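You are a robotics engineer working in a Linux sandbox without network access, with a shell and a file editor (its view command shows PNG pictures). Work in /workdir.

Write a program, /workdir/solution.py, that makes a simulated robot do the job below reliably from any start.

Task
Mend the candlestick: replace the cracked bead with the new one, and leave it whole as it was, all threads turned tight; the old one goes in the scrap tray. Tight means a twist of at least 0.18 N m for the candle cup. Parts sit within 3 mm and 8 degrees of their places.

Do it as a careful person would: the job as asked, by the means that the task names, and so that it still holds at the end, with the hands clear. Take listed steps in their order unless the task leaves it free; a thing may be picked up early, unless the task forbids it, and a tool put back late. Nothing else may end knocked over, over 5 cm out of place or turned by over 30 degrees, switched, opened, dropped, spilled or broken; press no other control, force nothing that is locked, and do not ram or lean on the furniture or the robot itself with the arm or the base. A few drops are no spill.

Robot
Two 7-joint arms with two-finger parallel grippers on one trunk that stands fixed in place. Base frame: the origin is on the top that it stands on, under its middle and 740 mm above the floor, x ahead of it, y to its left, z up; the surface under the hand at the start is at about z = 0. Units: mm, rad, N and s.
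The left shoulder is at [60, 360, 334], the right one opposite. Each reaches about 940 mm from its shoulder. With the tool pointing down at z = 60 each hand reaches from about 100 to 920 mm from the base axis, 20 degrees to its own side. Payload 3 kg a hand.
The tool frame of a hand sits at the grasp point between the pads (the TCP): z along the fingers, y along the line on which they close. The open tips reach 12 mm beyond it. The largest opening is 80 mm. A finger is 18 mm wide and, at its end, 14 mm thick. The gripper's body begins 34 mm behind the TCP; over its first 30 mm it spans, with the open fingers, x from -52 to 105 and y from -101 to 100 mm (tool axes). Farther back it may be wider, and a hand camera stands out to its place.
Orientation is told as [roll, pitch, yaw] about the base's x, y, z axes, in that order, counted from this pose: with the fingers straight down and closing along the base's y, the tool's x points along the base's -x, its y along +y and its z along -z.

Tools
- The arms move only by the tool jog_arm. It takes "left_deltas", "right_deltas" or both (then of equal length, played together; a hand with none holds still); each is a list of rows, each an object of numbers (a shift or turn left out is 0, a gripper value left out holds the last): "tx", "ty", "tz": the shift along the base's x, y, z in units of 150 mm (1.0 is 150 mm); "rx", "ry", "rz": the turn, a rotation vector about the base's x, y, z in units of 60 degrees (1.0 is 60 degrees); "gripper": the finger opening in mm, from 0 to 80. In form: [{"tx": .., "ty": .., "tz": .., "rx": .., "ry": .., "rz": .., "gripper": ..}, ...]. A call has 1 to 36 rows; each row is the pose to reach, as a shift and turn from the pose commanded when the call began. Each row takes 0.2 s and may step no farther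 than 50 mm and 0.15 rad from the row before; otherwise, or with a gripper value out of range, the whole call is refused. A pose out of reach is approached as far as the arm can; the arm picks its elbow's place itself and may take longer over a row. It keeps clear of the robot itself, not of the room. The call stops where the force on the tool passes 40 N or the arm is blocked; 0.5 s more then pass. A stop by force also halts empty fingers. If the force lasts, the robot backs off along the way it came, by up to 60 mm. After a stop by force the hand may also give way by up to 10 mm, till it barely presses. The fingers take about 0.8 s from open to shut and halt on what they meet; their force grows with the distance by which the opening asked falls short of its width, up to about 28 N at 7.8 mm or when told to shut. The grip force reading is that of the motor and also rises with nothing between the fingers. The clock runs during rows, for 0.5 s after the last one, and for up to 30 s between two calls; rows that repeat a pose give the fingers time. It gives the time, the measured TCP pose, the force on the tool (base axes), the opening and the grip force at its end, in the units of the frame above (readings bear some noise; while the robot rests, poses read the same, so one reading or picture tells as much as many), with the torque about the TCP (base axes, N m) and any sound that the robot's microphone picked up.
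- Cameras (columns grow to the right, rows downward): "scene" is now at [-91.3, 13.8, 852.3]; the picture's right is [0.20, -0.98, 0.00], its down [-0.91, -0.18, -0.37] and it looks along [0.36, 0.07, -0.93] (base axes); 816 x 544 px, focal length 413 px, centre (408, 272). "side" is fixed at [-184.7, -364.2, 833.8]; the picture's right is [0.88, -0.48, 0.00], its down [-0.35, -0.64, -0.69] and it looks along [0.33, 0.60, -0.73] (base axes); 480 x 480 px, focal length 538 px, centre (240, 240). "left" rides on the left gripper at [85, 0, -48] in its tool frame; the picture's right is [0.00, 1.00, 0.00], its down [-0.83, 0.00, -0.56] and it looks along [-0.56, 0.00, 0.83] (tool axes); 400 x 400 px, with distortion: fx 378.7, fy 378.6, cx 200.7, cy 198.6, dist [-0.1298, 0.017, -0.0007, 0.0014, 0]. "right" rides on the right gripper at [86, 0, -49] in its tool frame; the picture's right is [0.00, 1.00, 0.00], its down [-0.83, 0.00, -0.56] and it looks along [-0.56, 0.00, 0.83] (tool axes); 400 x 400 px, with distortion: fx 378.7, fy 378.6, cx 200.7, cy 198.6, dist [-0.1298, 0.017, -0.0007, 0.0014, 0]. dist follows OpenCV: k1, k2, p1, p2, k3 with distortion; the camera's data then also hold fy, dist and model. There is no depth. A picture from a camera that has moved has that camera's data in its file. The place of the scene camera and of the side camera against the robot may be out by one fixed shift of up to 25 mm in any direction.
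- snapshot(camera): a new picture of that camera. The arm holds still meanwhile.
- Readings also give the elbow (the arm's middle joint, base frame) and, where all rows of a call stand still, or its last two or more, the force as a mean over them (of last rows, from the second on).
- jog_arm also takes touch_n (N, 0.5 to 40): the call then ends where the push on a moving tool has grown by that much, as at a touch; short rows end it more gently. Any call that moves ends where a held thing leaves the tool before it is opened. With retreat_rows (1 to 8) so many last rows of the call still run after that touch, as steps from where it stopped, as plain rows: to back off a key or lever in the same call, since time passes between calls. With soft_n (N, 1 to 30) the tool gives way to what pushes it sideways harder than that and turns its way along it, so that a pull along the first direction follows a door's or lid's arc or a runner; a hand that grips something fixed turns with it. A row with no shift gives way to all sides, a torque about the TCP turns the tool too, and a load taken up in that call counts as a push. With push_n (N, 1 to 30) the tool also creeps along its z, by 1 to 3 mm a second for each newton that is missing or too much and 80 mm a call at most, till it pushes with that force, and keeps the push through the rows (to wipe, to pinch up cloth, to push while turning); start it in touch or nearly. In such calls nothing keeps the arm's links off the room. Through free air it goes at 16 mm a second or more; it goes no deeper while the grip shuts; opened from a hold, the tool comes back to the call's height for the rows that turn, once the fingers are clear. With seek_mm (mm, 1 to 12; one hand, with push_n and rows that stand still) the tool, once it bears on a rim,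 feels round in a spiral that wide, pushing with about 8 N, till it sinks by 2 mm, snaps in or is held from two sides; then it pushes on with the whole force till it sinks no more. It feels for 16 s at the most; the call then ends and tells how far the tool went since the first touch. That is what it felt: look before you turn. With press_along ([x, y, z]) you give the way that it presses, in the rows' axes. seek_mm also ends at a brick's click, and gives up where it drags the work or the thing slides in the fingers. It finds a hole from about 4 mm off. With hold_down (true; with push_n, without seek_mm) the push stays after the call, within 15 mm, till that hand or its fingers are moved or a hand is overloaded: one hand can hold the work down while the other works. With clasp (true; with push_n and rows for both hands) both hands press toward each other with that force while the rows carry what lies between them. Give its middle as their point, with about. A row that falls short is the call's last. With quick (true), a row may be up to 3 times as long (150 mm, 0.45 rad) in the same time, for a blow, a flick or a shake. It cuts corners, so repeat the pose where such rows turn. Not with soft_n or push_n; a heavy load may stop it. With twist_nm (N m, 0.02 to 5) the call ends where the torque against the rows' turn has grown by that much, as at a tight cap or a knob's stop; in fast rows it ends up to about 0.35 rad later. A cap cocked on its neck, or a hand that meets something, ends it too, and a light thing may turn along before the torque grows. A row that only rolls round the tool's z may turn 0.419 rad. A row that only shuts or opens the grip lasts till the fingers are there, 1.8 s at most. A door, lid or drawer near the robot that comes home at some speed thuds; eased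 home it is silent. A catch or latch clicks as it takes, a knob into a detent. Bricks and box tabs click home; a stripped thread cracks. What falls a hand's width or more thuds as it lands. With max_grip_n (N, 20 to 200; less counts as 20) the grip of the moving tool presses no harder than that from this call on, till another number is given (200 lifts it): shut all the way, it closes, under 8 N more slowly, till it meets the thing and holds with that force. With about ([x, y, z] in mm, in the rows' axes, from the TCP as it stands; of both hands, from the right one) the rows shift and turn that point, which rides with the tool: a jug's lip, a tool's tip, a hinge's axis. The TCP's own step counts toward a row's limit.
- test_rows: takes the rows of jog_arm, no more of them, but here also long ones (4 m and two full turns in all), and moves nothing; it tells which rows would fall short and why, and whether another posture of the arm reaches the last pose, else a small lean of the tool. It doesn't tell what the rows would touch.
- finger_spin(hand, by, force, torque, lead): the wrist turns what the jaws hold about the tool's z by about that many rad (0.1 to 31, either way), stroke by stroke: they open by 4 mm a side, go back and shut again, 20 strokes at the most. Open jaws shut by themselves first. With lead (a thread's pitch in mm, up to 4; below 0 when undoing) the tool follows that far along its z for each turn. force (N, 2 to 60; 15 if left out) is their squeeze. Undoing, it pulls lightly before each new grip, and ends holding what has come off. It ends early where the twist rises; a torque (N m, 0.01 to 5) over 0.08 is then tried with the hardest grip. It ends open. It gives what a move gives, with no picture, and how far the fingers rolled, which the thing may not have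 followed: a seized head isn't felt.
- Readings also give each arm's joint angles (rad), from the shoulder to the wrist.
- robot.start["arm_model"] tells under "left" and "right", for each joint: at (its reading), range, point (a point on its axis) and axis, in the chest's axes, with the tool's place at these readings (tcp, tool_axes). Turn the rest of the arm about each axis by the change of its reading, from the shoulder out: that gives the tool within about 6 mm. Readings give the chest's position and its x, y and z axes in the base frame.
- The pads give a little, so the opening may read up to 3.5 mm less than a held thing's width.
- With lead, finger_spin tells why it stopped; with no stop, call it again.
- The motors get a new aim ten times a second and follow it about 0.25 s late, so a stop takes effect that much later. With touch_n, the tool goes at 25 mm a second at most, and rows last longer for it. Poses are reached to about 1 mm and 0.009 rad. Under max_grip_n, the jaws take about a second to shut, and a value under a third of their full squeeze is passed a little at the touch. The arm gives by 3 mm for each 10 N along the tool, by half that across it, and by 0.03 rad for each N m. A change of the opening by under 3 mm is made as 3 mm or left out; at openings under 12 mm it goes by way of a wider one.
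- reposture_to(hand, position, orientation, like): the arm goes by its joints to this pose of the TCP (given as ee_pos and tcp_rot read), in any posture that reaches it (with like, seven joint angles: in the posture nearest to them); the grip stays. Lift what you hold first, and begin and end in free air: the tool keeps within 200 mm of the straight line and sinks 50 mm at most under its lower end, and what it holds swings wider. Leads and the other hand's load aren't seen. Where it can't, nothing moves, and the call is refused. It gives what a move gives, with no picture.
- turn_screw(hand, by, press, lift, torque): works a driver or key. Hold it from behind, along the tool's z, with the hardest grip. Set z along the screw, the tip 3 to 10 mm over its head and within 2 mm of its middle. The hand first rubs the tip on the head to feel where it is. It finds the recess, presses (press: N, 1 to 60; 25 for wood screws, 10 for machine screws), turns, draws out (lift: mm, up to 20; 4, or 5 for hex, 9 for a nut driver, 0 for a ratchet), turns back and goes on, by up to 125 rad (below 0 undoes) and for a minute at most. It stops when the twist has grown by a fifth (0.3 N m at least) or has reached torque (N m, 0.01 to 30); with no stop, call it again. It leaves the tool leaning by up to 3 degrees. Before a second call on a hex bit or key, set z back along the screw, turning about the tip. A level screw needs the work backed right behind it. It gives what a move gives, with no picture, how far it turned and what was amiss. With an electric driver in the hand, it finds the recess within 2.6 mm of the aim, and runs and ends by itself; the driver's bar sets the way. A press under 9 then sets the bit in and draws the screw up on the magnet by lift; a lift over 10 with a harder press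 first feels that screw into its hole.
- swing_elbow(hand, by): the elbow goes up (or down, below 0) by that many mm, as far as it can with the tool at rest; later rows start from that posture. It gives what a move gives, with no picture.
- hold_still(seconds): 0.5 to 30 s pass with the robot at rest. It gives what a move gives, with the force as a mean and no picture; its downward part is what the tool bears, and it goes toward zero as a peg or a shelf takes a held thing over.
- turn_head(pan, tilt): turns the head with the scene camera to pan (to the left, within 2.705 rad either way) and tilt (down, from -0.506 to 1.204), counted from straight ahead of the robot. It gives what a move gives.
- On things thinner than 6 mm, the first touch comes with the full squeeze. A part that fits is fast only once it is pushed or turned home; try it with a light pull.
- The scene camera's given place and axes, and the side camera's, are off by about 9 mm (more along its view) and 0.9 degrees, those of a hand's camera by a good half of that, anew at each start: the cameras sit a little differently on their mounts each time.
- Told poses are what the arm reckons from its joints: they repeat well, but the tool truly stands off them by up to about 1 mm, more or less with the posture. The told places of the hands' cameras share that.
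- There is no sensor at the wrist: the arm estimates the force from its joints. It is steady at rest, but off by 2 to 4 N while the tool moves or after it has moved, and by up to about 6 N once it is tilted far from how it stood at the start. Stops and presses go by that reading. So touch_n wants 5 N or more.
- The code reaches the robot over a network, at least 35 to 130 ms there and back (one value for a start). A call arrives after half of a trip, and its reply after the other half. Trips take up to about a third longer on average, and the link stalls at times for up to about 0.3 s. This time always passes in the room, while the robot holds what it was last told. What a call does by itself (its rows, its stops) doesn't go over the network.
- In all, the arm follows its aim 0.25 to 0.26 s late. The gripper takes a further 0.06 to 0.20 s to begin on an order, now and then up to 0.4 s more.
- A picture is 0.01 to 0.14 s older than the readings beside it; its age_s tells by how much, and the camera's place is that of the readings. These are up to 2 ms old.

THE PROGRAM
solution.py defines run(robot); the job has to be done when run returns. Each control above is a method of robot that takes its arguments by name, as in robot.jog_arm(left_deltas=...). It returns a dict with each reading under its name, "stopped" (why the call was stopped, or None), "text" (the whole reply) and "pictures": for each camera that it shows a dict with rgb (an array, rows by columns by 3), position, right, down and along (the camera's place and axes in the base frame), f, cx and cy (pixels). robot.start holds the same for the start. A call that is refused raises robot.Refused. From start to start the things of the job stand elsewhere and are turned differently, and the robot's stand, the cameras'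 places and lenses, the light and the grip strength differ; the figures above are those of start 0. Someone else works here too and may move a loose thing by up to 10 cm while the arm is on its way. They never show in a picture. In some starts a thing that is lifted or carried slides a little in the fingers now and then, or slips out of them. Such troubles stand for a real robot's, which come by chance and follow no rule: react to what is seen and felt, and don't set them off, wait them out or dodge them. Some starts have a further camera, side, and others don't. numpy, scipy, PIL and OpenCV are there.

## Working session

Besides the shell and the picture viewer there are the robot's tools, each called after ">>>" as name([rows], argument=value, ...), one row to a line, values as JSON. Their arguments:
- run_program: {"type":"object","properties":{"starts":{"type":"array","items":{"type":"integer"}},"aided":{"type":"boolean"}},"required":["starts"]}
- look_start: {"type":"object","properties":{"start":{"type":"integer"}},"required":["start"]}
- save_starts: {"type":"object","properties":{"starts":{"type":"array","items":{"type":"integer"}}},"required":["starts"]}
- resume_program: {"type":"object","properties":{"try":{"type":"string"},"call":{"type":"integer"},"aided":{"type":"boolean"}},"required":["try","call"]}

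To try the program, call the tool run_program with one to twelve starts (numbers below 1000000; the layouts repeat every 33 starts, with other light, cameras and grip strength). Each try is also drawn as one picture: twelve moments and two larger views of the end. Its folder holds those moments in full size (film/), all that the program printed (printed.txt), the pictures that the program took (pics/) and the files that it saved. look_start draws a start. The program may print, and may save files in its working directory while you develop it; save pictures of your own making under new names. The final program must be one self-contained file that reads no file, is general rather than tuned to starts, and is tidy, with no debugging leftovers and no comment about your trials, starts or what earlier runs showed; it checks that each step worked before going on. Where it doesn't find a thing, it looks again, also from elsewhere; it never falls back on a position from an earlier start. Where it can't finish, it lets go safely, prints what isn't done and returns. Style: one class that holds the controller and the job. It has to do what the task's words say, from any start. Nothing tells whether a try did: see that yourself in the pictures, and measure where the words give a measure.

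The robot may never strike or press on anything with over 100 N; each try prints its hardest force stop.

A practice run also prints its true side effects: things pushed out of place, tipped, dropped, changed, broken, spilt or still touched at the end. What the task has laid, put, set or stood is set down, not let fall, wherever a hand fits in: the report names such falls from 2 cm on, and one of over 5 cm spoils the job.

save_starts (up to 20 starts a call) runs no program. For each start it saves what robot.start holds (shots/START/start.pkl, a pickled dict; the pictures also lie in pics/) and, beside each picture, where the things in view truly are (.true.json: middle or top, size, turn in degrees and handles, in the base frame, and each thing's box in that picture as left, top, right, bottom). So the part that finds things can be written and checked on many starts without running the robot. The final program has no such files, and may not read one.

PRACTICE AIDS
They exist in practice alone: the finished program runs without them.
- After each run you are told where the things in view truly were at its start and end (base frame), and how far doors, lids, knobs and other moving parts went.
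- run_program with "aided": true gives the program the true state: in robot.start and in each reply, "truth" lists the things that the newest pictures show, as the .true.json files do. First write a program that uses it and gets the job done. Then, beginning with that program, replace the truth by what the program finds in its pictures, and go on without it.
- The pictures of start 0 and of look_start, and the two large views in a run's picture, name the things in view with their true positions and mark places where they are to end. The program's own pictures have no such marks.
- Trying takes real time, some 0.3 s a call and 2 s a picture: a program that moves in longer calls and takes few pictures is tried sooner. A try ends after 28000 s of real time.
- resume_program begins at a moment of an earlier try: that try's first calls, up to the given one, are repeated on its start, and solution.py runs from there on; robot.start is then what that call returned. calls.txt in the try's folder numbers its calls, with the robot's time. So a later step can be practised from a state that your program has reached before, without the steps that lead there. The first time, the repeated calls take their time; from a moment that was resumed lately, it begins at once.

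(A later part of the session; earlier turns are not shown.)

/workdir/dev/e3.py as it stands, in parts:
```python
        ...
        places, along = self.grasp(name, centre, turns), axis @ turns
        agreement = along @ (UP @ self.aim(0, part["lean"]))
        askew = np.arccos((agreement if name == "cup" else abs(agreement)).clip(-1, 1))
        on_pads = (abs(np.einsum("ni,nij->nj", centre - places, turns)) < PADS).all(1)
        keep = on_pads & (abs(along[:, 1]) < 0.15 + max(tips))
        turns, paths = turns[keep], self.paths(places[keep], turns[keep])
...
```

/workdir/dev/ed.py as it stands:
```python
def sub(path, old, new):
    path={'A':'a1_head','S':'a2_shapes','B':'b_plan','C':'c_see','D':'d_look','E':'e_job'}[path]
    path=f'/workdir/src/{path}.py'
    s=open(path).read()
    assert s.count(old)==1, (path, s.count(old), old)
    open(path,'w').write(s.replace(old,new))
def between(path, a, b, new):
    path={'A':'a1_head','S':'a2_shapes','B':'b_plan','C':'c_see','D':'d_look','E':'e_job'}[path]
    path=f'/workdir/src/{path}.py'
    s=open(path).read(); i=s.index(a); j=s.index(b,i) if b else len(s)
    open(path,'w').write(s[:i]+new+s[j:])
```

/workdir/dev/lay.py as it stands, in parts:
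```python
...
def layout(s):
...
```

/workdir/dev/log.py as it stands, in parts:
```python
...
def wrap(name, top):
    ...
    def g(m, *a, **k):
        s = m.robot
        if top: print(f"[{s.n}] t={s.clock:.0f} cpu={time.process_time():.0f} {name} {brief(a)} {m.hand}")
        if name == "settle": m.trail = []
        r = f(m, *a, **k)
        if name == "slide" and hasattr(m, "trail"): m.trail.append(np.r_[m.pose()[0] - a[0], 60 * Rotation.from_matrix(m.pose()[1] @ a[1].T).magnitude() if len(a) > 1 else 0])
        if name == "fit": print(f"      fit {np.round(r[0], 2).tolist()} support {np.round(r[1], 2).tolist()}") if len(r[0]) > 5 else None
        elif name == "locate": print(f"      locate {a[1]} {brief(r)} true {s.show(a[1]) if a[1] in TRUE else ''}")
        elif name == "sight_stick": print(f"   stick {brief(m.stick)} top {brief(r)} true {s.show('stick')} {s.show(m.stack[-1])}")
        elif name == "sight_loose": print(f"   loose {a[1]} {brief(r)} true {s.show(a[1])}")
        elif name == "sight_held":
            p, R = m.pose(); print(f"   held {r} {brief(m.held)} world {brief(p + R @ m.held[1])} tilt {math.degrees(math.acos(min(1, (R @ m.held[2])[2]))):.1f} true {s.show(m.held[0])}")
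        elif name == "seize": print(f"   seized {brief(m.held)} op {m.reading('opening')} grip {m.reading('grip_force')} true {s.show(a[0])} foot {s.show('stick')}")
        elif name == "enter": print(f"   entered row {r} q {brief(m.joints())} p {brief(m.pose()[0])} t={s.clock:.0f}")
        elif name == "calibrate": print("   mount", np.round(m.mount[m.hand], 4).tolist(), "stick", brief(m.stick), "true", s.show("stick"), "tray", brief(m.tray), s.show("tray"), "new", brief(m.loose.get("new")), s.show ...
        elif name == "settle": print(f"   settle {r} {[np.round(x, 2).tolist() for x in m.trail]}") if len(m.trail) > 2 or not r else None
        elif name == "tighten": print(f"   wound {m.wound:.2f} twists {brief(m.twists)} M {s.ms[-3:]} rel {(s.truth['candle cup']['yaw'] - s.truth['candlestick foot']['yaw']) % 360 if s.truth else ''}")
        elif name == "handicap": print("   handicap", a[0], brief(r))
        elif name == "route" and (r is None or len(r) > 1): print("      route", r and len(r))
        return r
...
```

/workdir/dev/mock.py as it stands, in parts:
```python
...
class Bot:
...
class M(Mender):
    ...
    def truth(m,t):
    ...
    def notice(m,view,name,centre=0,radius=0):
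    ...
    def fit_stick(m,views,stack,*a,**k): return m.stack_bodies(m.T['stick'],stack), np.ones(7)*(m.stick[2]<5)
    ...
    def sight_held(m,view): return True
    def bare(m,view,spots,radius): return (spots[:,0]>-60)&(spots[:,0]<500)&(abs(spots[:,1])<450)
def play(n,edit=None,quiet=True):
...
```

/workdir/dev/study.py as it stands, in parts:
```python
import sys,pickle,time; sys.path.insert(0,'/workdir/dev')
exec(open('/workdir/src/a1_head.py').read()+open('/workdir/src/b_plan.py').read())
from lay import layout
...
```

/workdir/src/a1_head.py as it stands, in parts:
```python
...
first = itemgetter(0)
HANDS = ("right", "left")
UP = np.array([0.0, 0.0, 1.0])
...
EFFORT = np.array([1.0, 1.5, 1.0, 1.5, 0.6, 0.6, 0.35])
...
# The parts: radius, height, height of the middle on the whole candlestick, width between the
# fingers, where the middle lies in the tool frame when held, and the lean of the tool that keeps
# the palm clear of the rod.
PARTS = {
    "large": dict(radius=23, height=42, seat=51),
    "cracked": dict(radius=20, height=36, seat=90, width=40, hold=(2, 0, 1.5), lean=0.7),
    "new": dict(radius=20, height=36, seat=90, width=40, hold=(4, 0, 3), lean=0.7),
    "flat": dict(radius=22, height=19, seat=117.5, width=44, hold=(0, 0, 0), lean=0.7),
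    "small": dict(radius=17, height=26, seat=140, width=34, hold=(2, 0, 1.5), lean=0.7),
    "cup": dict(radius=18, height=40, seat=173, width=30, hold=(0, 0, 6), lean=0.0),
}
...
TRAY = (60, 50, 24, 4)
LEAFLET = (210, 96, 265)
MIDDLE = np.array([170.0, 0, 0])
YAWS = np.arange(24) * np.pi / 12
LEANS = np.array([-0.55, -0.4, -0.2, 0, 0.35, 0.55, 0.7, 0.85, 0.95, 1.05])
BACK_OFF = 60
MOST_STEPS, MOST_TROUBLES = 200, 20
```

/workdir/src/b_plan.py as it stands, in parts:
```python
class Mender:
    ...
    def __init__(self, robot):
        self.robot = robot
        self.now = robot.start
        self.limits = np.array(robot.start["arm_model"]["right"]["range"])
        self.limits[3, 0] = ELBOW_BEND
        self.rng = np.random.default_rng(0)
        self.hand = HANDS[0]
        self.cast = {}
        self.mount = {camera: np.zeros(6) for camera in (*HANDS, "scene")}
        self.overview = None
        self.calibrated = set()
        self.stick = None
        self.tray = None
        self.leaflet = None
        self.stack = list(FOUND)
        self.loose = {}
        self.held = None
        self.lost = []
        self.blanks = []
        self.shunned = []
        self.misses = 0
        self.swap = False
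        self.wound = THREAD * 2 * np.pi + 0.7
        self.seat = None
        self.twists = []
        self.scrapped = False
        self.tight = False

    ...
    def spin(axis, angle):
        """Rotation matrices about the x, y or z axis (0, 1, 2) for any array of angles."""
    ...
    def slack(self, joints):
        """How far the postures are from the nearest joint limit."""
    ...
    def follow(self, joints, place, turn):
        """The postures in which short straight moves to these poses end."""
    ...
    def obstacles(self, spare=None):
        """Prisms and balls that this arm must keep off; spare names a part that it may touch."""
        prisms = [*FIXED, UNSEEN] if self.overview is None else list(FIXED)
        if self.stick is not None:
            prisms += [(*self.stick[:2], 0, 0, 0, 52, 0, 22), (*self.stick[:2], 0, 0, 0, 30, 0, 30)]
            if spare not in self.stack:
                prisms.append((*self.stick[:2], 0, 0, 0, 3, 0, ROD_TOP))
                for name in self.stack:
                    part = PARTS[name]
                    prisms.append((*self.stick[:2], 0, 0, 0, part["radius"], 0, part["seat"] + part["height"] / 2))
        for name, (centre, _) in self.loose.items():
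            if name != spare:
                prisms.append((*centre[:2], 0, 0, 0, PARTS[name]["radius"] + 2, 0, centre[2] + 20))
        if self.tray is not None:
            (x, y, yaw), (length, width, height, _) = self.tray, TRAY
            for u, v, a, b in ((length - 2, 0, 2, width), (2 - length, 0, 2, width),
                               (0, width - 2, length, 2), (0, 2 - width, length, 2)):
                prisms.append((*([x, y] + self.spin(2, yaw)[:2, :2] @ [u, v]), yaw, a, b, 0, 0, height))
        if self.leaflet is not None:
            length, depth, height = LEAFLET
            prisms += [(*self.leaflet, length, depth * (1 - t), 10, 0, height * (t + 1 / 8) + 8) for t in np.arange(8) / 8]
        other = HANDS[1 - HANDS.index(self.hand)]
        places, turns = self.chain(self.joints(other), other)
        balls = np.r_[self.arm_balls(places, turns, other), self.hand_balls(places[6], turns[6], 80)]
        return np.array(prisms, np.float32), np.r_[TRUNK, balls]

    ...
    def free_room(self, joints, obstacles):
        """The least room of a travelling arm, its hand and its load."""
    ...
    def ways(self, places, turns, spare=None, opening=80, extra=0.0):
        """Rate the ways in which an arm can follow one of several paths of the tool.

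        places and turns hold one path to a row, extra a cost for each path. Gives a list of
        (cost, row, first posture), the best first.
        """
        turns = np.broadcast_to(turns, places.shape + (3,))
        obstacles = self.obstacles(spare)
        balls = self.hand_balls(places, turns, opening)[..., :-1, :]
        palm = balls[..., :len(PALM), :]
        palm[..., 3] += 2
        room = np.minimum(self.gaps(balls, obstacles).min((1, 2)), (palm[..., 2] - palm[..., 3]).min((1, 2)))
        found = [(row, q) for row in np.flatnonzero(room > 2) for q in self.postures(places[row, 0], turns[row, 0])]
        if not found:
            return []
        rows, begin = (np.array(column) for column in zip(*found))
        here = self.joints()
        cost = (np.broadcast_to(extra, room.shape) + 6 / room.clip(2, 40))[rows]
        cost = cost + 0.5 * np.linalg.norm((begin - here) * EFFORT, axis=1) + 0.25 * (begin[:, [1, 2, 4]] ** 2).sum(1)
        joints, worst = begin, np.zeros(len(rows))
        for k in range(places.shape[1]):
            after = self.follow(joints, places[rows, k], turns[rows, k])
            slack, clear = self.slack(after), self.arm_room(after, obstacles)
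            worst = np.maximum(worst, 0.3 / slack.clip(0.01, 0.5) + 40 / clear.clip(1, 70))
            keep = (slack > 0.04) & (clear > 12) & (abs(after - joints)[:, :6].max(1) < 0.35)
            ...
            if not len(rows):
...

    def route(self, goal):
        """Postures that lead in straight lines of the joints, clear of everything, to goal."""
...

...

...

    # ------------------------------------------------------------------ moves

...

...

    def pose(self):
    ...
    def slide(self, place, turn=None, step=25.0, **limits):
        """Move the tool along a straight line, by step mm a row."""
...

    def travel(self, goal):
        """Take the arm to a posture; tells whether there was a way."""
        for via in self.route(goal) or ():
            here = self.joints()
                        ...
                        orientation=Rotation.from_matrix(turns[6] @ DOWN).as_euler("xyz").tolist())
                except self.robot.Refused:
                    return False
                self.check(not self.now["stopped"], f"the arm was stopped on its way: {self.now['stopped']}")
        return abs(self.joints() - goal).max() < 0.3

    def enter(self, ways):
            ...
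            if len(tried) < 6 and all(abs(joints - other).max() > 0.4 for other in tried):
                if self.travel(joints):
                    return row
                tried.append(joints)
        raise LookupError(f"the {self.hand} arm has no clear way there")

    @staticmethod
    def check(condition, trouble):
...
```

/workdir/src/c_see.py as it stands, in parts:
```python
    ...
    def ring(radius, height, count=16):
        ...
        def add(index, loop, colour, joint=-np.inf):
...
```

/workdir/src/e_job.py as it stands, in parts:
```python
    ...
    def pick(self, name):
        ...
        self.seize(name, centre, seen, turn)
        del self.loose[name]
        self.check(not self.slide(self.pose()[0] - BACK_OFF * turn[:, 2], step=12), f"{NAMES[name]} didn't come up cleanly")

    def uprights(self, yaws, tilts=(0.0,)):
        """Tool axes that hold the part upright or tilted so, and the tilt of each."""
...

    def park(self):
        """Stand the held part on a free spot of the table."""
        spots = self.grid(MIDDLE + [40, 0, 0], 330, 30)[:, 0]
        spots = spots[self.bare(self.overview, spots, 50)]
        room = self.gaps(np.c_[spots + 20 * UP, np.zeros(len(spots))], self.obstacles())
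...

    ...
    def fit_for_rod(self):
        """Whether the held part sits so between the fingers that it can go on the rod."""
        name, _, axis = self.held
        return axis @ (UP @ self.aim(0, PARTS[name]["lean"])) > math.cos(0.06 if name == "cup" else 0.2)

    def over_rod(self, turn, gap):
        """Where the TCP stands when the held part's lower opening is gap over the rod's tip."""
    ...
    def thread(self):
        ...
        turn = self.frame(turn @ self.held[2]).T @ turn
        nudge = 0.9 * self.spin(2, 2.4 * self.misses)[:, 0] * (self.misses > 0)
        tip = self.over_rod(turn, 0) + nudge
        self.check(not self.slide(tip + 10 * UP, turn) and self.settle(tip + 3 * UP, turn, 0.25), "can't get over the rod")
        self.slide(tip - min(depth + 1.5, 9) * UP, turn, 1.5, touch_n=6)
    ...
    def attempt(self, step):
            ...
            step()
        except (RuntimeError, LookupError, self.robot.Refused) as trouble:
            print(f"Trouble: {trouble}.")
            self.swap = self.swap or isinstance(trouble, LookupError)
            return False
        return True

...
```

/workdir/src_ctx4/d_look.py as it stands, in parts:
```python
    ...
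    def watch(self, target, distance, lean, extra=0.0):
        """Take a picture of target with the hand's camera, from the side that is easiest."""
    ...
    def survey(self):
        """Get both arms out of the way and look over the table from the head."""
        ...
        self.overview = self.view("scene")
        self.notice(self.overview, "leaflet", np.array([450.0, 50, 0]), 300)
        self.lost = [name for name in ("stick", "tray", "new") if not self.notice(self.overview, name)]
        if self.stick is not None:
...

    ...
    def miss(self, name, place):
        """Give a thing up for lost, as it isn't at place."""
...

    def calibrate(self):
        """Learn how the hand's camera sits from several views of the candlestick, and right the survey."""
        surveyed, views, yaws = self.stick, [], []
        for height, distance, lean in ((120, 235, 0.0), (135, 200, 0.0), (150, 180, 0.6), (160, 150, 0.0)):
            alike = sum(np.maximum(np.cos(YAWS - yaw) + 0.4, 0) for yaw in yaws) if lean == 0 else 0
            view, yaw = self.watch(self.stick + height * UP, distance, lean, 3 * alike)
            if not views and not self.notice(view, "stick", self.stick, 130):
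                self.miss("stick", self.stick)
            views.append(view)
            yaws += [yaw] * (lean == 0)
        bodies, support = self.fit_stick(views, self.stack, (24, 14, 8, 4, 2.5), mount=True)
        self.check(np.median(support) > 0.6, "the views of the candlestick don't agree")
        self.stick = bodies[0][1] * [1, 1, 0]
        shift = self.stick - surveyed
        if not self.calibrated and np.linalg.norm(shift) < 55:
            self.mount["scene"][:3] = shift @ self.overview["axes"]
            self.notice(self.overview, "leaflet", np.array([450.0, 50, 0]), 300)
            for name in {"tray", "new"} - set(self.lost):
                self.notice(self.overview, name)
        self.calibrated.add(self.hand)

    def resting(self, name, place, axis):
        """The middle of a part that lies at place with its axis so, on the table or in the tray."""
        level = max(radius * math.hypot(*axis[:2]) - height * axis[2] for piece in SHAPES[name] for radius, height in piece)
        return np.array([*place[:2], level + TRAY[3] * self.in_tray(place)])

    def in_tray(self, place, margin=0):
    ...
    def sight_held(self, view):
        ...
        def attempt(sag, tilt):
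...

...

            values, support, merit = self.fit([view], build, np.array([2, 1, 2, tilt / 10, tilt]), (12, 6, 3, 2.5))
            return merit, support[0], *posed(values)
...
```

View /workdir/view/m.png

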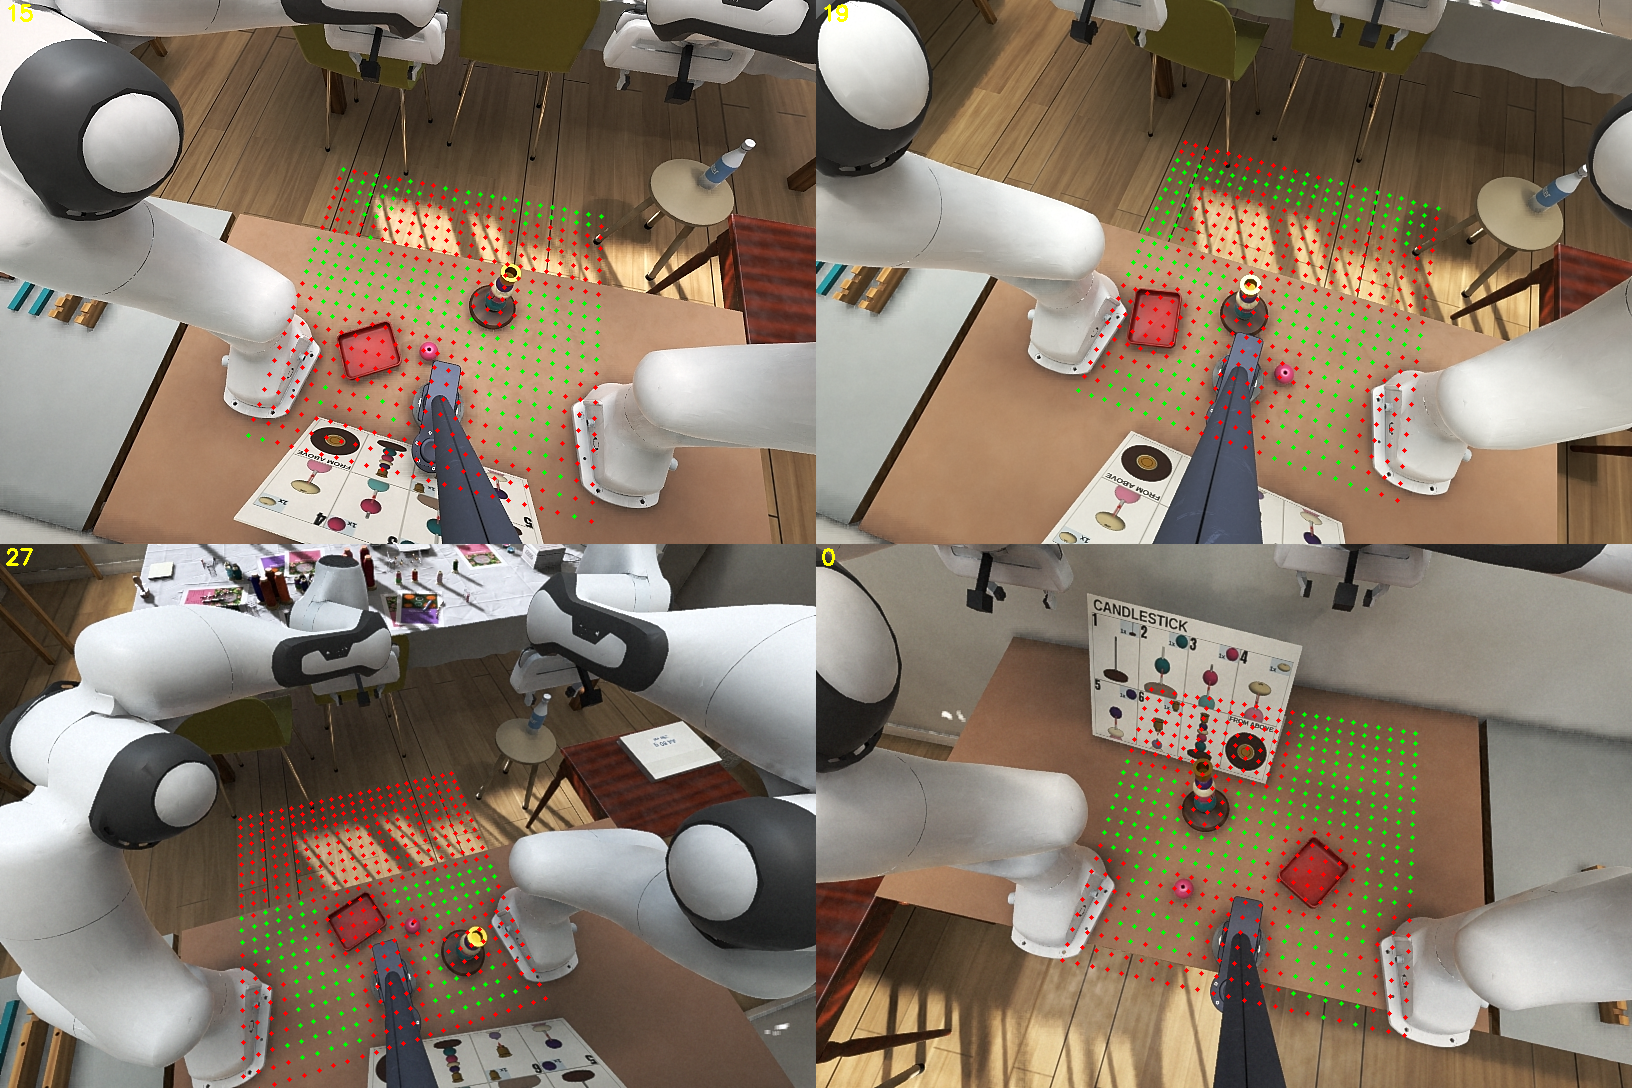

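```bash
cd /workdir && cp -r src src_ctx5 && cd dev && cat > /tmp/e.py <<'EOF'
import sys; sys.path.insert(0,'/workdir/dev')
from ed import *
sub('D','np.array([2, 1, 2, tilt / 10, tilt])','np.array([0.8, 1, 0.8, tilt / 10, tilt])')
between('D','    def calibrate(self):','    def resting(','''    def calibrate(self):
        """Learn how the hand's camera sits from several views of the candlestick, and right the survey."""
        views, yaws = [], []
        for height, distance, lean in ((120, 235, 0.0), (135, 200, 0.0), (150, 180, 0.6), (160, 150, 0.0)):
            alike = sum(np.maximum(np.cos(YAWS - yaw) + 0.4, 0) for yaw in yaws) if lean == 0 else 0
            try:
                view, yaw = self.watch(self.stick + height * UP, distance, lean, 3 * alike)
            except LookupError:
                continue
            if not views and not self.notice(view, "stick", self.stick, 130):
                self.miss("stick", self.stick)
            views.append(view)
            yaws += [yaw] * (lean == 0)
        if len(views) < 3:
            raise LookupError(f"the {self.hand} arm has too few views of the candlestick")
        bodies, support = self.fit_stick(views, self.stack, (24, 14, 8, 4, 2.5), mount=True)
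        self.check(np.median(support) > 0.6, "the views of the candlestick don't agree")
        self.stick = bodies[0][1] * [1, 1, 0]
        if not self.calibrated and self.surveyed is not None and np.linalg.norm(self.stick - self.surveyed) < 55:
            self.mount["scene"][:3] = (self.stick - self.surveyed) @ self.overview["axes"]
            self.notice(self.overview, "leaflet", *LEAFLET_SITE)
            for name in {"tray", "new"} - set(self.lost):
                self.notice(self.overview, name)
        self.calibrated.add(self.hand)

''')
sub('D','self.notice(self.overview, "leaflet", np.array([450.0, 50, 0]), 300)\n        self.lost','self.notice(self.overview, "leaflet", *LEAFLET_SITE)\n        self.lost')
sub('D','        if self.stick is not None:\n            self.take_over','        self.surveyed = self.stick\n        if self.stick is not None:\n            self.take_over')
sub('A','MIDDLE = np.array([170.0, 0, 0])\n','MIDDLE = np.array([170.0, 0, 0])\nLEAFLET_SITE = (np.array([450.0, 50, 0]), 300)\n')
sub('B','        self.calibrated = set()\n','        self.surveyed = None\n        self.calibrated = set()\n')
sub('B','        self.misses = 0\n','        self.entered = []\n        self.misses = 0\n')
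sub('B','        self.shunned = []\n','        self.shunned = []\n        self.awkward = {hand: np.zeros((0, 7)) for hand in HANDS}\n')
sub('B','''        joints, worst = begin, np.zeros(len(rows))
''','''        cost += 3 * (abs(begin[:, 4]) > 1.8) + 3 * np.exp(-cdist(begin, self.awkward[self.hand], "sqeuclidean") / 0.3).sum(1)
        joints, worst = begin, np.zeros(len(rows))
''')
sub('B','''                except self.robot.Refused:
                    return False
''','''                except self.robot.Refused:
                    self.back_away()
                    return False
''')
sub('B','''    def travel(self, goal):''','''    def back_away(self):
        """Shift the tool a little, to where the arm has the most room."""
        place, turn = self.pose()
        places = place + np.r_[self.ring(30, 0, 8), self.ring(21, 21, 8), [30 * UP]]
        joints = self.follow(np.tile(self.joints(), (len(places), 1)), places, turn)
        room = self.free_room(joints, self.obstacles()) - 100 * (self.slack(joints) < 0)
        self.slide(places[room.argmax()], step=10)

    def shun(self, joints):
        """Remember a posture that brought trouble, so that others are preferred."""
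        self.awkward[self.hand] = np.r_[self.awkward[self.hand], [joints]]

    def travel(self, goal):''')
sub('B','''                if self.travel(joints):
                    return row
                tried.append(joints)
''','''                if self.travel(joints):
                    self.entered = [joints]
                    return row
                tried.append(joints)
                self.shun(joints)
''')
sub('E','''        try:
            step()
        except (RuntimeError, LookupError, self.robot.Refused) as trouble:
            print(f"Trouble: {trouble}.")
''','''        self.entered = []
        try:
            step()
        except (RuntimeError, LookupError, self.robot.Refused) as trouble:
            print(f"Trouble: {trouble}.")
            for joints in self.entered:
                self.shun(joints)
''')
sub('E','''        nudge = 0.9 * self.spin(2, 2.4 * self.misses)[:, 0] * (self.misses > 0)
        tip = self.over_rod(turn, 0) + nudge
''','''        across = turn[:, 1] if self.misses % 8 > 3 else np.cross(turn[:, 1], UP)
        tip = self.over_rod(turn, 0) + (0, 1.2, -1.2)[self.misses % 4] * across
''')
sub('E','''    def park(self):''','''    def on_table(self, spots):
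        """Whether spots lie amid the things that stand on the table, and so can't be beyond its edge."""
        feet = [np.array([(x, y, 0) for x in (0, 130) for y in (-360, 360)]), self.stick + self.ring(60, 0)]
        if self.tray is not None:
            feet.append([*self.tray[:2], 0] + self.ring(TRAY[1], 0))
        if self.leaflet is not None:
            feet.append([*self.leaflet[:2], 0] + np.outer((-1, 1), self.spin(2, self.leaflet[2])[:, 0] * LEAFLET[0]))
        hull = cv2.convexHull(np.concatenate(feet)[:, :2].astype(np.float32))
        return np.array([cv2.pointPolygonTest(hull, (float(x), float(y)), False) >= 0 for x, y, _ in spots])

    def park(self):''')
sub('E','spots = spots[self.bare(self.overview, spots, 50)]','spots = spots[self.on_table(spots) & self.bare(self.overview, spots, 50)]')
EOF
python3 /tmp/e.py && sed -i 's/return (spots\[:,0\]>-60)&(spots\[:,0\]<500)&(abs(spots\[:,1\])<450)/return np.ones(len(spots),bool)/' mock.py && OMP_NUM_THREADS=1 timeout 570 python3 mock.py
```

```text
1 OK [189.  42.] [247. -98.] r calls 256 path 46 flips 0 limit 0 tr 0 17s 
0 OK [265. 124.] [ 84. 128.] r calls 262 path 56 flips 0 limit 0 tr 0 20s 
2 OK [  53. -144.] [268. -89.] l calls 262 path 52 flips 0 limit 0 tr 0 18s 
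3 OK [264. -37.] [ 222. -159.] l calls 256 path 46 flips 0 limit 0 tr 0 15s 
5 OK [277. -24.] [185. 107.] l calls 258 path 46 flips 1 limit 0 tr 0 15s 
6 OK [177. 141.] [18. 92.] r calls 267 path 66 flips 1 limit 0 tr 0 17s 
4 FAIL [184. 111.] [155.  -8.] r calls 1147 path 47 flips 0 limit 0 tr 0 41s 
7 OK [215. 126.] [90. -3.] r calls 273 path 59 flips 0 limit 0 tr 0 16s 
8 OK [164. 241.] [91. 43.] r calls 427 path 47 flips 0 limit 0 tr 0 13s 
9 OK [100. 134.] [124.  26.] r calls 264 path 58 flips 0 limit 0 tr 0 16s 
10 OK [156. 127.] [108. -20.] r calls 279 path 70 flips 0 limit 0 tr 0 25s 
11 OK [237. -67.] [  45. -158.] l calls 254 path 44 flips 2 limit 0 tr 0 16s 
13 OK [130. 146.] [181.   3.] r calls 259 path 52 flips 0 limit 0 tr 0 16s 
14 OK [238. -16.] [111. 109.] l calls 256 path 48 flips 0 limit 0 tr 0 18s 
15 OK [240. -79.] [109.  39.] l calls 254 path 45 flips 0 limit 0 tr 0 14s 
16 OK [ 50. 183.] [222. 125.] r calls 301 path 65 flips 0 limit 0 tr 0 17s 
17 OK [100. 157.] [129. -31.] r calls 258 path 53 flips 0 limit 0 tr 0 14s 
18 OK [ 91. 205.] [175.  48.] r calls 435 path 53 flips 0 limit 0 tr 1 19s take.le cali!l take.ri cali unsc*20 park take.sm park take.fl park take.cr scra pick.ne thre pick.fl thre pick.sm thre pick.cu thre tigh*21
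19 OK [138.  25.] [ 39. -87.] r calls 257 path 50 flips 0 limit 0 tr 0 14s 
20 OK [122.   3.] [ 34. 154.] l calls 287 path 80 flips 1 limit 0 tr 15 296s take.ri cali unsc*8 park take.sm park take.fl park take.cr scra pick.ne!r take.le!r*14 take.le cali pick.ne thre pick.fl thre pick.sm thre pick.cu thre tigh*9
12 FAIL [169. 142.] [153.  13.] r calls 111 path 30 flips 0 limit 0 tr 22 432s take.ri cali unsc*8 park take.sm park take.fl park!r*22
22 OK [204. 142.] [231. -48.] r calls 260 path 52 flips 0 limit 0 tr 0 21s 
```

```bash
cd /workdir/dev && cat > t29.py <<'EOF'
from mock import *
import mock
n=int(sys.argv[1])
def edit(m):
    globals()['MOST_TROUBLES']=3
    import vload; vload.MOST_TROUBLES=3; vload.MOST_STEPS=40
    for name in ('route','ways','carry','strokes'):
        def g(*a,f=getattr(m,name),name=name,**k):
            t=time.time(); r=f(*a,**k)
            if name=='route': print('  route',r and len(r),np.round(a[0],2),'from',m.joints().round(2),m.pose()[0].round(),'room',m.free_room(np.array([m.joints(),a[0]]),m.obstacles()).round(),file=sys.stderr) if r is None or len(r)>1 else None
            if name=='ways': print('  ways',len(r),r and round(r[0][0],1),file=sys.stderr)
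            if name=='carry': print('carry',m.held[0],r[0],file=sys.stderr)
            return r
        setattr(m,name,g)
m=play(n,edit,False); print(m.loose,m.tray,m.leaflet,m.scrapped,m.stack)
EOF
(OMP_NUM_THREADS=1 timeout 200 python3 t29.py 4 2>&1 | tail -30) ; (OMP_NUM_THREADS=1 timeout 200 python3 t29.py 12 2>&1 | tail -40)
```

```text
  ways 329 7.2
  ways 420 6.8
carry flat [ 60. 150.   0.]
  ways 329 7.2
  ways 420 6.8
carry flat [ 60. 150.   0.]
  ways 329 7.2
  ways 420 6.8
carry flat [ 60. 150.   0.]
  ways 329 7.2
  ways 420 6.8
carry flat [ 60. 150.   0.]
  ways 329 7.2
  ways 420 6.8
carry flat [ 60. 150.   0.]
  ways 329 7.2
  ways 420 6.8
carry flat [ 60. 150.   0.]
  ways 329 7.2
  ways 420 6.8
carry flat [ 60. 150.   0.]
  ways 329 7.2
  ways 420 6.8
carry flat [ 60. 150.   0.]
  ways 329 7.2
  ways 420 6.8
carry flat [ 60. 150.   0.]
  route 3 [ 1.31 -0.13 -1.92  2.1   0.    1.99  0.  ] from [ 0.67  0.52  0.63  2.47 -1.05  0.03 -2.99] [ 70. 132.  73.] room [21.  6.]
4 FAIL [184. 111.] [155.  -8.] r calls 267 path 46 flips 0 limit 0 tr 0 17s take.ri cali unsc*8 park take.sm park take.fl park take.cr scra pick.ne park pick.ne thre pick.fl park pick.fl park pick.fl park pick.fl park pick.fl park pick.fl park pick.fl park pick.fl park pick.fl park pick.fl park
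{'cup': (array([210., 240.,  20.]), array([0., 0., 1.])), 'small': (array([210., 330.,  13.]), array([0., 0., 1.])), 'cracked': (array([ 154., -183.,   22.]), array([0., 0., 1.])), 'flat': (array([ 60. , 150. ,   9.5]), array([0., 0., 1.]))} (154.0, -183.0, 1.1693705988362009) (403.0, 108.0, -1.7802358370342162) True ['large', 'new']
  ways 455 1.8
  ways 340 1.5
  ways 188 1.4
  ways 188 1.9
  ways 188 1.9
  ways 188 1.9
  ways 188 1.9
  ways 188 1.9
  ways 188 1.9
  ways 274 6.7
  route 2 [ 1.2   0.21 -0.11  2.58  0.07  0.35  1.03] from [ 1.43  0.07 -0.07  2.33  0.01  0.74 -2.84] [169. 142. 209.] room [19. 46.]
carry cup [270.  30.   0.]
  ways 378 2.0
  ways 44 10.1
  route None [ 0.81  1.05  1.04  1.84 -0.94  1.67  0.22] from [ 1.49  0.15 -0.31  2.35  1.06  0.88  0.91] [171. 141. 187.] room [-2. 15.]
  route 2 [ 2.55  0.39 -1.17  2.81 -1.41  0.34 -0.34] from [ 1.49  0.15 -0.31  2.35  1.06  0.88  0.91] [171. 141. 187.] room [-2. 16.]
carry small [240. -60.   0.]
  ways 394 2.9
  route 2 [ 1.73  0.23 -0.63  2.34  1.13  0.96  0.79] from [ 2.58  0.42 -1.2   2.81 -1.38  0.3  -0.35] [199. -60.  61.] room [15. 34.]
  ways 8 12.0
  route None [-2.34 -1.04 -2.1   1.85 -0.94  1.66  0.22] from [ 1.79  0.18 -0.61  2.34  1.12  0.91  0.88] [169. 142. 184.] room [-10.  16.]
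  route None [ 0.63  1.54  1.42  1.81 -1.33  2.07  0.38] from [ 1.79  0.18 -0.61  2.34  1.12  0.91  0.88] [169. 142. 184.] room [-10.  16.]
  route None [ 0.92  0.89  0.88  1.87 -0.8   1.54  0.14] from [ 1.79  0.18 -0.61  2.34  1.12  0.91  0.88] [169. 142. 184.] room [-10.  12.]
  route None [-2.51 -1.54 -1.72  1.81 -1.33  2.07  0.38] from [ 1.79  0.18 -0.61  2.34  1.12  0.91  0.88] [169. 142. 184.] room [-10.  16.]
  ways 8 14.4
  route None [ 0.7   1.24  1.21  1.83 -1.1   1.82  0.3 ] from [ 1.79  0.18 -0.61  2.34  1.12  0.91  0.88] [169. 142. 184.] room [-10.  16.]
  route None [-2.22 -0.89 -2.26  1.87 -0.8   1.54  0.14] from [ 1.79  0.18 -0.61  2.34  1.12  0.91  0.88] [169. 142. 184.] room [-10.  12.]
  route None [-2.51 -1.54 -1.72  1.81 -1.33  2.07  0.38] from [ 1.79  0.18 -0.61  2.34  1.12  0.91  0.88] [169. 142. 184.] room [-10.  16.]
  ways 8 16.2
  route None [ 0.92  0.89  0.88  1.87 -0.8   1.54  0.14] from [ 1.79  0.18 -0.61  2.34  1.12  0.91  0.88] [169. 142. 184.] room [-10.  12.]
  route None [ 0.63  1.54  1.42  1.81 -1.33  2.07  0.38] from [ 1.79  0.18 -0.61  2.34  1.12  0.91  0.88] [169. 142. 184.] room [-10.  16.]
  route None [-2.44 -1.24 -1.93  1.83 -1.1   1.82  0.3 ] from [ 1.79  0.18 -0.61  2.34  1.12  0.91  0.88] [169. 142. 184.] room [-10.  16.]
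  ways 8 18.6
  route None [-2.22 -0.89 -2.26  1.87 -0.8   1.54  0.14] from [ 1.79  0.18 -0.61  2.34  1.12  0.91  0.88] [169. 142. 184.] room [-10.  12.]
  route None [ 0.7   1.24  1.21  1.83 -1.1   1.82  0.3 ] from [ 1.79  0.18 -0.61  2.34  1.12  0.91  0.88] [169. 142. 184.] room [-10.  16.]
  route None [-2.51 -1.54 -1.72  1.81 -1.33  2.07  0.38] from [ 1.79  0.18 -0.61  2.34  1.12  0.91  0.88] [169. 142. 184.] room [-10.  16.]
  ways 8 19.9
  route None [ 0.92  0.89  0.88  1.87 -0.8   1.54  0.14] from [ 1.79  0.18 -0.61  2.34  1.12  0.91  0.88] [169. 142. 184.] room [-10.  12.]
  route None [ 0.63  1.54  1.42  1.81 -1.33  2.07  0.38] from [ 1.79  0.18 -0.61  2.34  1.12  0.91  0.88] [169. 142. 184.] room [-10.  16.]
  route None [-2.22 -0.89 -2.26  1.87 -0.8   1.54  0.14] from [ 1.79  0.18 -0.61  2.34  1.12  0.91  0.88] [169. 142. 184.] room [-10.  12.]
```

```bash
cd /workdir/dev && (OMP_NUM_THREADS=1 timeout 200 python3 t29.py 20 2>&1 | tail -40)
```

```text
  route 2 [ 1.51 -0.42 -0.12  2.76 -0.07  0.79  1.19] from [ 1.21 -0.42  0.2   2.77  0.11  0.79  1.84] [124.   2. 235.] room [40. 30.]
  ways 259 2.7
  ways 259 3.0
  ways 259 3.1
  ways 259 3.1
  ways 259 3.1
  ways 259 3.1
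  ways 259 3.1
  ways 908 7.0
carry cup [180. 120.   0.]
  ways 355 2.1
  route 2 [ 1.89  0.26 -0.62  2.18  0.27  1.46  0.06] from [ 1.98  0.39 -0.6   2.39  0.49  0.47 -2.68] [180. 120.  85.] room [34. 35.]
  ways 271 9.8
  route 2 [ 0.6   0.11 -0.29  2.87  1.19  0.78  0.22] from [ 1.93  0.14 -0.62  2.32  0.23  1.41  0.11] [123.   5. 187.] room [-2. 34.]
carry small [ 270. -180.    0.]
  ways 304 2.3
  route 3 [1.1  0.16 0.05 2.35 0.4  1.26 0.38] from [ 0.6   0.11 -0.3   2.87  1.19  0.78  0.22] [ 291. -216.   61.] room [31. 34.]
  ways 113 10.3
  route 2 [ 1.34  0.51  0.01  2.18 -1.69  0.5  -0.75] from [1.12 0.04 0.08 2.45 0.44 1.27 0.42] [122.   3. 184.] room [-10.  10.]
carry flat [240. 210.   0.]
  ways 97 2.6
  route 2 [0.99 0.28 0.23 2.26 0.23 1.26 0.3 ] from [ 1.34  0.51  0.01  2.18 -1.69  0.5  -0.74] [207. 191.  61.] room [10. 33.]
  ways 10 6.9
  route 2 [ 2.66  0.31 -1.4   2.92  1.04  1.04 -0.02] from [0.99 0.07 0.26 2.37 0.29 1.35 0.32] [124.   5. 192.] room [-0. 14.]
carry cracked [  45. -161.    0.]
  ways 369 4.7
  route None [1.37 0.44 0.02 2.29 1.18 0.76 0.63] from [ 2.63  0.27 -1.38  2.93  1.02  1.01 -0.  ] [  85. -150.   67.] room [23. 12.]
  route None [0.78 0.52 0.61 2.32 0.88 0.54 0.79] from [ 2.63  0.27 -1.38  2.93  1.02  1.01 -0.  ] [  85. -150.   67.] room [23. 12.]
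  route None [ 1.85  0.43 -0.4   2.3   1.22  0.76  0.71] from [ 2.63  0.27 -1.38  2.93  1.02  1.01 -0.  ] [  85. -150.   67.] room [23. 13.]
  route None [0.61 0.57 0.82 2.39 0.43 0.36 1.19] from [ 2.63  0.27 -1.38  2.93  1.02  1.01 -0.  ] [  85. -150.   67.] room [23. 13.]
  route None [ 1.59  0.6  -0.31  2.09  1.13  1.17  0.46] from [ 2.63  0.27 -1.38  2.93  1.02  1.01 -0.  ] [  85. -150.   67.] room [23. 11.]
  route None [-2.5  -0.58 -2.4   2.34  0.75  0.48  0.87] from [ 2.63  0.27 -1.38  2.93  1.02  1.01 -0.  ] [  85. -150.   67.] room [23. 12.]
  route None [ 1.4  -0.11 -2.02  2.09  0.    2.01  0.  ] from [ 2.63  0.27 -1.38  2.93  1.02  1.01 -0.  ] [  85. -150.   67.] room [23.  7.]
  route None [ 0.84 -0.21 -1.38  2.17  0.    1.89  0.  ] from [ 2.63  0.27 -1.38  2.93  1.02  1.01 -0.  ] [  85. -150.   67.] room [23.  7.]
  route None [ 0.   -0.35 -0.42  2.3   0.    1.7   0.  ] from [ 2.63  0.27 -1.38  2.93  1.02  1.01 -0.  ] [  85. -150.   67.] room [23. 32.]
  route None [ 1.4  -0.11 -2.02  2.09  0.    2.01  0.  ] from [ 2.63  0.27 -1.38  2.93  1.02  1.01 -0.  ] [  85. -150.   67.] room [23.  7.]
  route None [ 0.84 -0.21 -1.38  2.17  0.    1.89  0.  ] from [ 2.63  0.27 -1.38  2.93  1.02  1.01 -0.  ] [  85. -150.   67.] room [23.  7.]
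  route None [ 0.   -0.35 -0.42  2.3   0.    1.7   0.  ] from [ 2.63  0.27 -1.38  2.93  1.02  1.01 -0.  ] [  85. -150.   67.] room [23. 32.]
  route None [ 1.4  -0.11 -2.02  2.09  0.    2.01  0.  ] from [ 2.63  0.27 -1.38  2.93  1.02  1.01 -0.  ] [  85. -150.   67.] room [23.  7.]
  route None [ 0.84 -0.21 -1.38  2.17  0.    1.89  0.  ] from [ 2.63  0.27 -1.38  2.93  1.02  1.01 -0.  ] [  85. -150.   67.] room [23.  7.]
```

```bash
cd /workdir/dev && python3 lay.py; cat > /tmp/p.py <<'EOF'
import sys; sys.path.insert(0,'/workdir/dev')
from mock import *
b=Bot(20); m=b.m=M(b); m.truth(layout(20)); m.now=b.st; m.survey()
q=m.rng.uniform(m.limits[:,0],m.limits[:,1],(1000,7)); o=m.obstacles()
for n in (10,100,1000):
    t=time.time()
    for _ in range(5): m.free_room(q[:n],o)
    print(n,(time.time()-t)/5)
print(m.limits, o[0].shape,o[1].shape)
EOF
OMP_NUM_THREADS=1 python3 /tmp/p.py
```

```text
0 C (265, 124) B (84, 128) T ((172, -121), 148) L ((471, 207), -96) [] True [0.2 1.2]
1 C (189, 42) B (247, -98) T ((43, -156), -82) L ((428, 24), -79) [] True [-0.44  1.19]
2 C (53, -144) B (268, -89) T ((230, -318), -62) L ((427, -97), -92) [] True [-0.45  1.24]
3 C (264, -37) B (222, -159) T ((61, -137), -71) L ((482, 93), -81) [] True [-0.31  1.23]
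4 C (184, 111) B (155, -8) T ((154, -183), 67) L ((403, 108), -102) [] True [-0.12  1.23]
5 C (277, -24) B (185, 107) T ((102, -164), 177) L ((497, 57), -88) [] True [-0.44  1.22]
6 C (177, 141) B (18, 92) T ((139, -86), -5) L ((404, 216), -99) [] True [0.09 1.24]
7 C (215, 126) B (90, -3) T ((40, -154), -58) L ((440, 206), -87) [] True [-0.12  1.2 ]
8 C (164, 241) B (91, 43) T ((179, -139), 116) L ((475, 83), -78) [] True [0.39 1.05]
9 C (100, 134) B (124, 26) T ((58, -150), -111) L ((437, 128), -102) [] True [-0.05  1.25]
10 C (156, 127) B (108, -20) T ((144, -161), -58) L ((374, 209), -94) [] True [-0.3   1.25]
11 C (237, -67) B (45, -158) T ((211, -224), -9) L ((505, -84), -89) [] True [-0.18  1.23]
12 C (169, 142) B (153, 13) T ((71, -157), -74) L ((439, 68), -84) [] True [0.23 1.12]
13 C (130, 146) B (181, 3) T ((67, -167), -99) L ((432, -40), -70) [] True [-0.06  1.06]
14 C (238, -16) B (111, 109) T ((74, -141), 104) L ((474, -90), -83) [] True [-0.37  1.06]
15 C (240, -79) B (109, 39) T ((85, 163), 119) L None [] True [0.22 1.15]
16 C (50, 183) B (222, 125) T ((145, -6), -19) L ((413, 91), -100) [] True [0.55 1.25]
17 C (100, 157) B (129, -31) T ((137, -166), -128) L ((436, 148), -84) [] True [0.24 1.2 ]
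18 C (91, 205) B (175, 48) T ((155, -139), -163) L ((413, 108), -100) [] True [-0.    1.25]
19 C (138, 25) B (39, -87) T ((70, 202), -169) L None [] True [0.3 1.2]
20 C (122, 3) B (34, 154) T ((45, -161), 102) L ((391, 97), -103) [] True [-0.34  1.25]
21 C (127, 133) B (195, 21) T ((144, -157), -61) L ((401, 0), -92) [] True [0.27 1.14]
22 C (204, 142) B (231, -48) T ((225, -161), -111) L ((482, 95), -80) [] True [0.23 1.05]
23 C (194, 147) B (166, -47) T ((101, -177), -121) L ((426, 146), -98) [] True [-0.04  1.12]
24 C (109, 109) B (239, 66) T ((152, -147), -82) L ((404, 1), -88) [] True [0.14 1.12]
25 C (226, 109) B (89, -62) T ((199, -67), 105) L ((462, 164), -84) [] True [-0.1   1.23]
26 C (266, 6) B (133, -25) T ((74, -167), -69) L ((481, 13), -87) [] True [-0.22  1.19]
27 C (18, -173) B (108, -75) T ((157, 52), 109) L None [] True [-0.26  1.03]
28 C (257, 18) B (67, -121) T ((226, -152), -178) L ((464, 16), -84) [] True [-0.03  1.21]
29 C (127, 44) B (160, -84) T ((80, -191), -98) L ((447, 148), -83) [] True [-0.69  1.2 ]
30 C (195, 108) B (11, -120) T ((197, -53), 2) L ((403, -97), -86) [] True [0.12 1.17]
31 C (79, 165) B (210, 39) T ((176, -115), 58) L ((437, 3), -85) [] True [0.04 1.15]
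32 C (164, 113) B (212, -8) T ((46, -164), -79) L ((458, 183), -105) [] True [0.12 1.23]
10 0.0034459114074707033
100 0.024681282043457032
1000 0.1261767864227295
[[-2.86234  2.86234]
 [-1.72788  1.72788]
 [-2.86234  2.86234]
 [ 0.9      3.03687]
 [-2.86234  2.86234]
 [-0.57596  3.12414]
 [-3.64774  2.07694]] (31, 8) (93, 4)
```

```bash
cd /workdir/dev && cat > /tmp/e.py <<'EOF'
import sys; sys.path.insert(0,'/workdir/dev')
from ed import *
between('B','    def route(self, goal):','    # ------------------------------------------------------------------ moves','''    def advance(self, begin, end, clear):
        """The share of each line from a posture in begin to one in end along which clear holds."""
        begin, end = np.broadcast_arrays(begin, end)
        step = 0.03 / (np.linalg.norm((end - begin) * EFFORT, axis=1) + 1e-6)
        done, going = np.zeros(len(begin)), np.arange(len(begin))
        while len(going):
            share = np.minimum(done[going, None] + step[going, None] * np.arange(1, 7), 1)
            passed = clear(begin[going, None] + share[..., None] * (end - begin)[going, None]).cumprod(1)
            done[going] = np.maximum(done[going], (share * passed).max(1))
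            going = going[(passed[:, -1] > 0) & (share[:, -1] < 1)]
        return done

    def route(self, goal):
        """Postures that lead in straight lines of the joints, clear of everything, to goal; none if there are none.

        Random branches grow from both ends till two of them can be joined.
        """
        ends, obstacles = np.array([self.joints(), goal]), self.obstacles()
        tight = self.free_room(ends, obstacles) - 2

        def clear(joints):
            away = np.linalg.norm((joints[..., None, :] - ends) * EFFORT, axis=-1)
            return self.free_room(joints, obstacles) > (tight + 40 * away).min(-1).clip(None, 25)

        trees = [[[end]] for end in ends]
        tips, untried = [ends[:1], ends[1:]], np.ones((1, 1), bool)
        for _ in range(40):
            lengths = [[np.linalg.norm(np.diff(branch, axis=0) * EFFORT, axis=1).sum() for branch in tree] for tree in trees]
            apart = cdist(tips[0] * EFFORT, tips[1] * EFFORT)
            cost = np.where(untried, apart + 0.7 * np.add.outer(*lengths), np.inf)
            pairs = [(i, cost[i].argmin()) for i in np.argsort(cost.min(1))[:12]]
            pairs += [(cost[:, j].argmin(), j) for j in np.argsort(cost.min(0))[:12]]
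            near, far = np.array(sorted(set(pairs), key=cost.__getitem__)).T
            untried[near, far] = False
            joined = np.flatnonzero(self.advance(tips[0][near], tips[1][far], clear) == 1)
            if len(joined):
                return self.shorten(trees[0][near[joined[0]]] + trees[1][far[joined[0]]][::-1], clear)
            for tree, known in zip(trees, tips):
                aims = self.rng.choice(known, 32) + self.rng.normal(size=(32, 7)) * self.rng.uniform(0.05, 0.4, (32, 1)) / EFFORT
                aims = aims.clip(self.limits[:, 0] + 0.06, self.limits[:, 1] - 0.06)
                stems = cdist(aims * EFFORT, known * EFFORT).argmin(1)
                for aim, stem, share in zip(aims, stems, self.advance(known[stems], aims, clear)):
                    if share > 0.25:
                        tree.append(tree[stem] + [known[stem] + 0.9 * share * (aim - known[stem])])
            tips = [np.array([branch[-1] for branch in tree]) for tree in trees]
            untried = np.pad(untried, [(0, len(tip) - old) for tip, old in zip(tips, untried.shape)], constant_values=True)
        return []

    def shorten(self, path, clear):
        """Cut the corners of a path of postures; gives it without its first."""
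        kept = []
        while len(path) > 1:
            reached = self.advance(path[0], np.array(path[1:]), clear) == 1
            path = path[1 + np.flatnonzero(reached).max(initial=0):]
            kept.append(path[0])
        return kept

''')
sub('B','for via in self.route(goal) or ():','for via in self.route(goal):')
sub('E','''        agreement = along @ (UP @ self.aim(0, part["lean"]))
        askew = np.arccos((agreement if name == "cup" else abs(agreement)).clip(-1, 1))
''','''        agreement = along @ (UP @ self.aim(0, part["lean"]))
        askew = np.arccos((agreement if name == "cup" else abs(agreement)).clip(-1, 1))
        askew += (askew > part["askew"] - 0.03) * 0.8
''')
sub('A','''# fingers, where the middle lies in the tool frame when held, and the lean of the tool that keeps
# the palm clear of the rod.''','''# fingers, where the middle lies in the tool frame when held, the lean of the tool that keeps the
# palm clear of the rod, and by how much that lean may be missed.''')
s=open('/workdir/src/a1_head.py').read().replace('lean=0.7),','lean=0.7, askew=0.2),').replace('lean=0.0),','lean=0.0, askew=0.06),'); open('/workdir/src/a1_head.py','w').write(s)
sub('E','math.cos(0.06 if name == "cup" else 0.2)','math.cos(PARTS[name]["askew"])')
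sub('E','''        del self.loose[name]
''','''        del self.loose[name]
        if not self.fit_for_rod():
            self.shunned.append(centre * [1, 1, 0])
''')
EOF
python3 /tmp/e.py && sed -i 's/if r is None or len(r)>1 else None/if len(r)!=1 else None/' t29.py && sed -i 's/elif name == "route" and (r is None or len(r) > 1): print("      route", r and len(r))/elif name == "route" and len(r) != 1: print("      route", len(r))/' log.py && OMP_NUM_THREADS=1 timeout 500 python3 mock.py 0 1 2 3 4 20 10 6
```

```text
1 OK [189.  42.] [247. -98.] r calls 273 path 49 flips 0 limit 0 tr 0 82s 
0 OK [265. 124.] [ 84. 128.] l calls 269 path 57 flips 0 limit 0 tr 5 88s take.ri take.le cali unsc*8 park take.sm park take.fl park take.cr scra pick.ne thre pick.fl thre pick.sm thre pick.cu thre tigh*9
2 OK [  53. -144.] [268. -89.] l calls 265 path 48 flips 0 limit 0 tr 1 56s take.le cali unsc*8 park take.sm park take.fl park take.cr scra pick.ne thre pick.fl thre pick.sm thre pick.cu thre tigh*9
```

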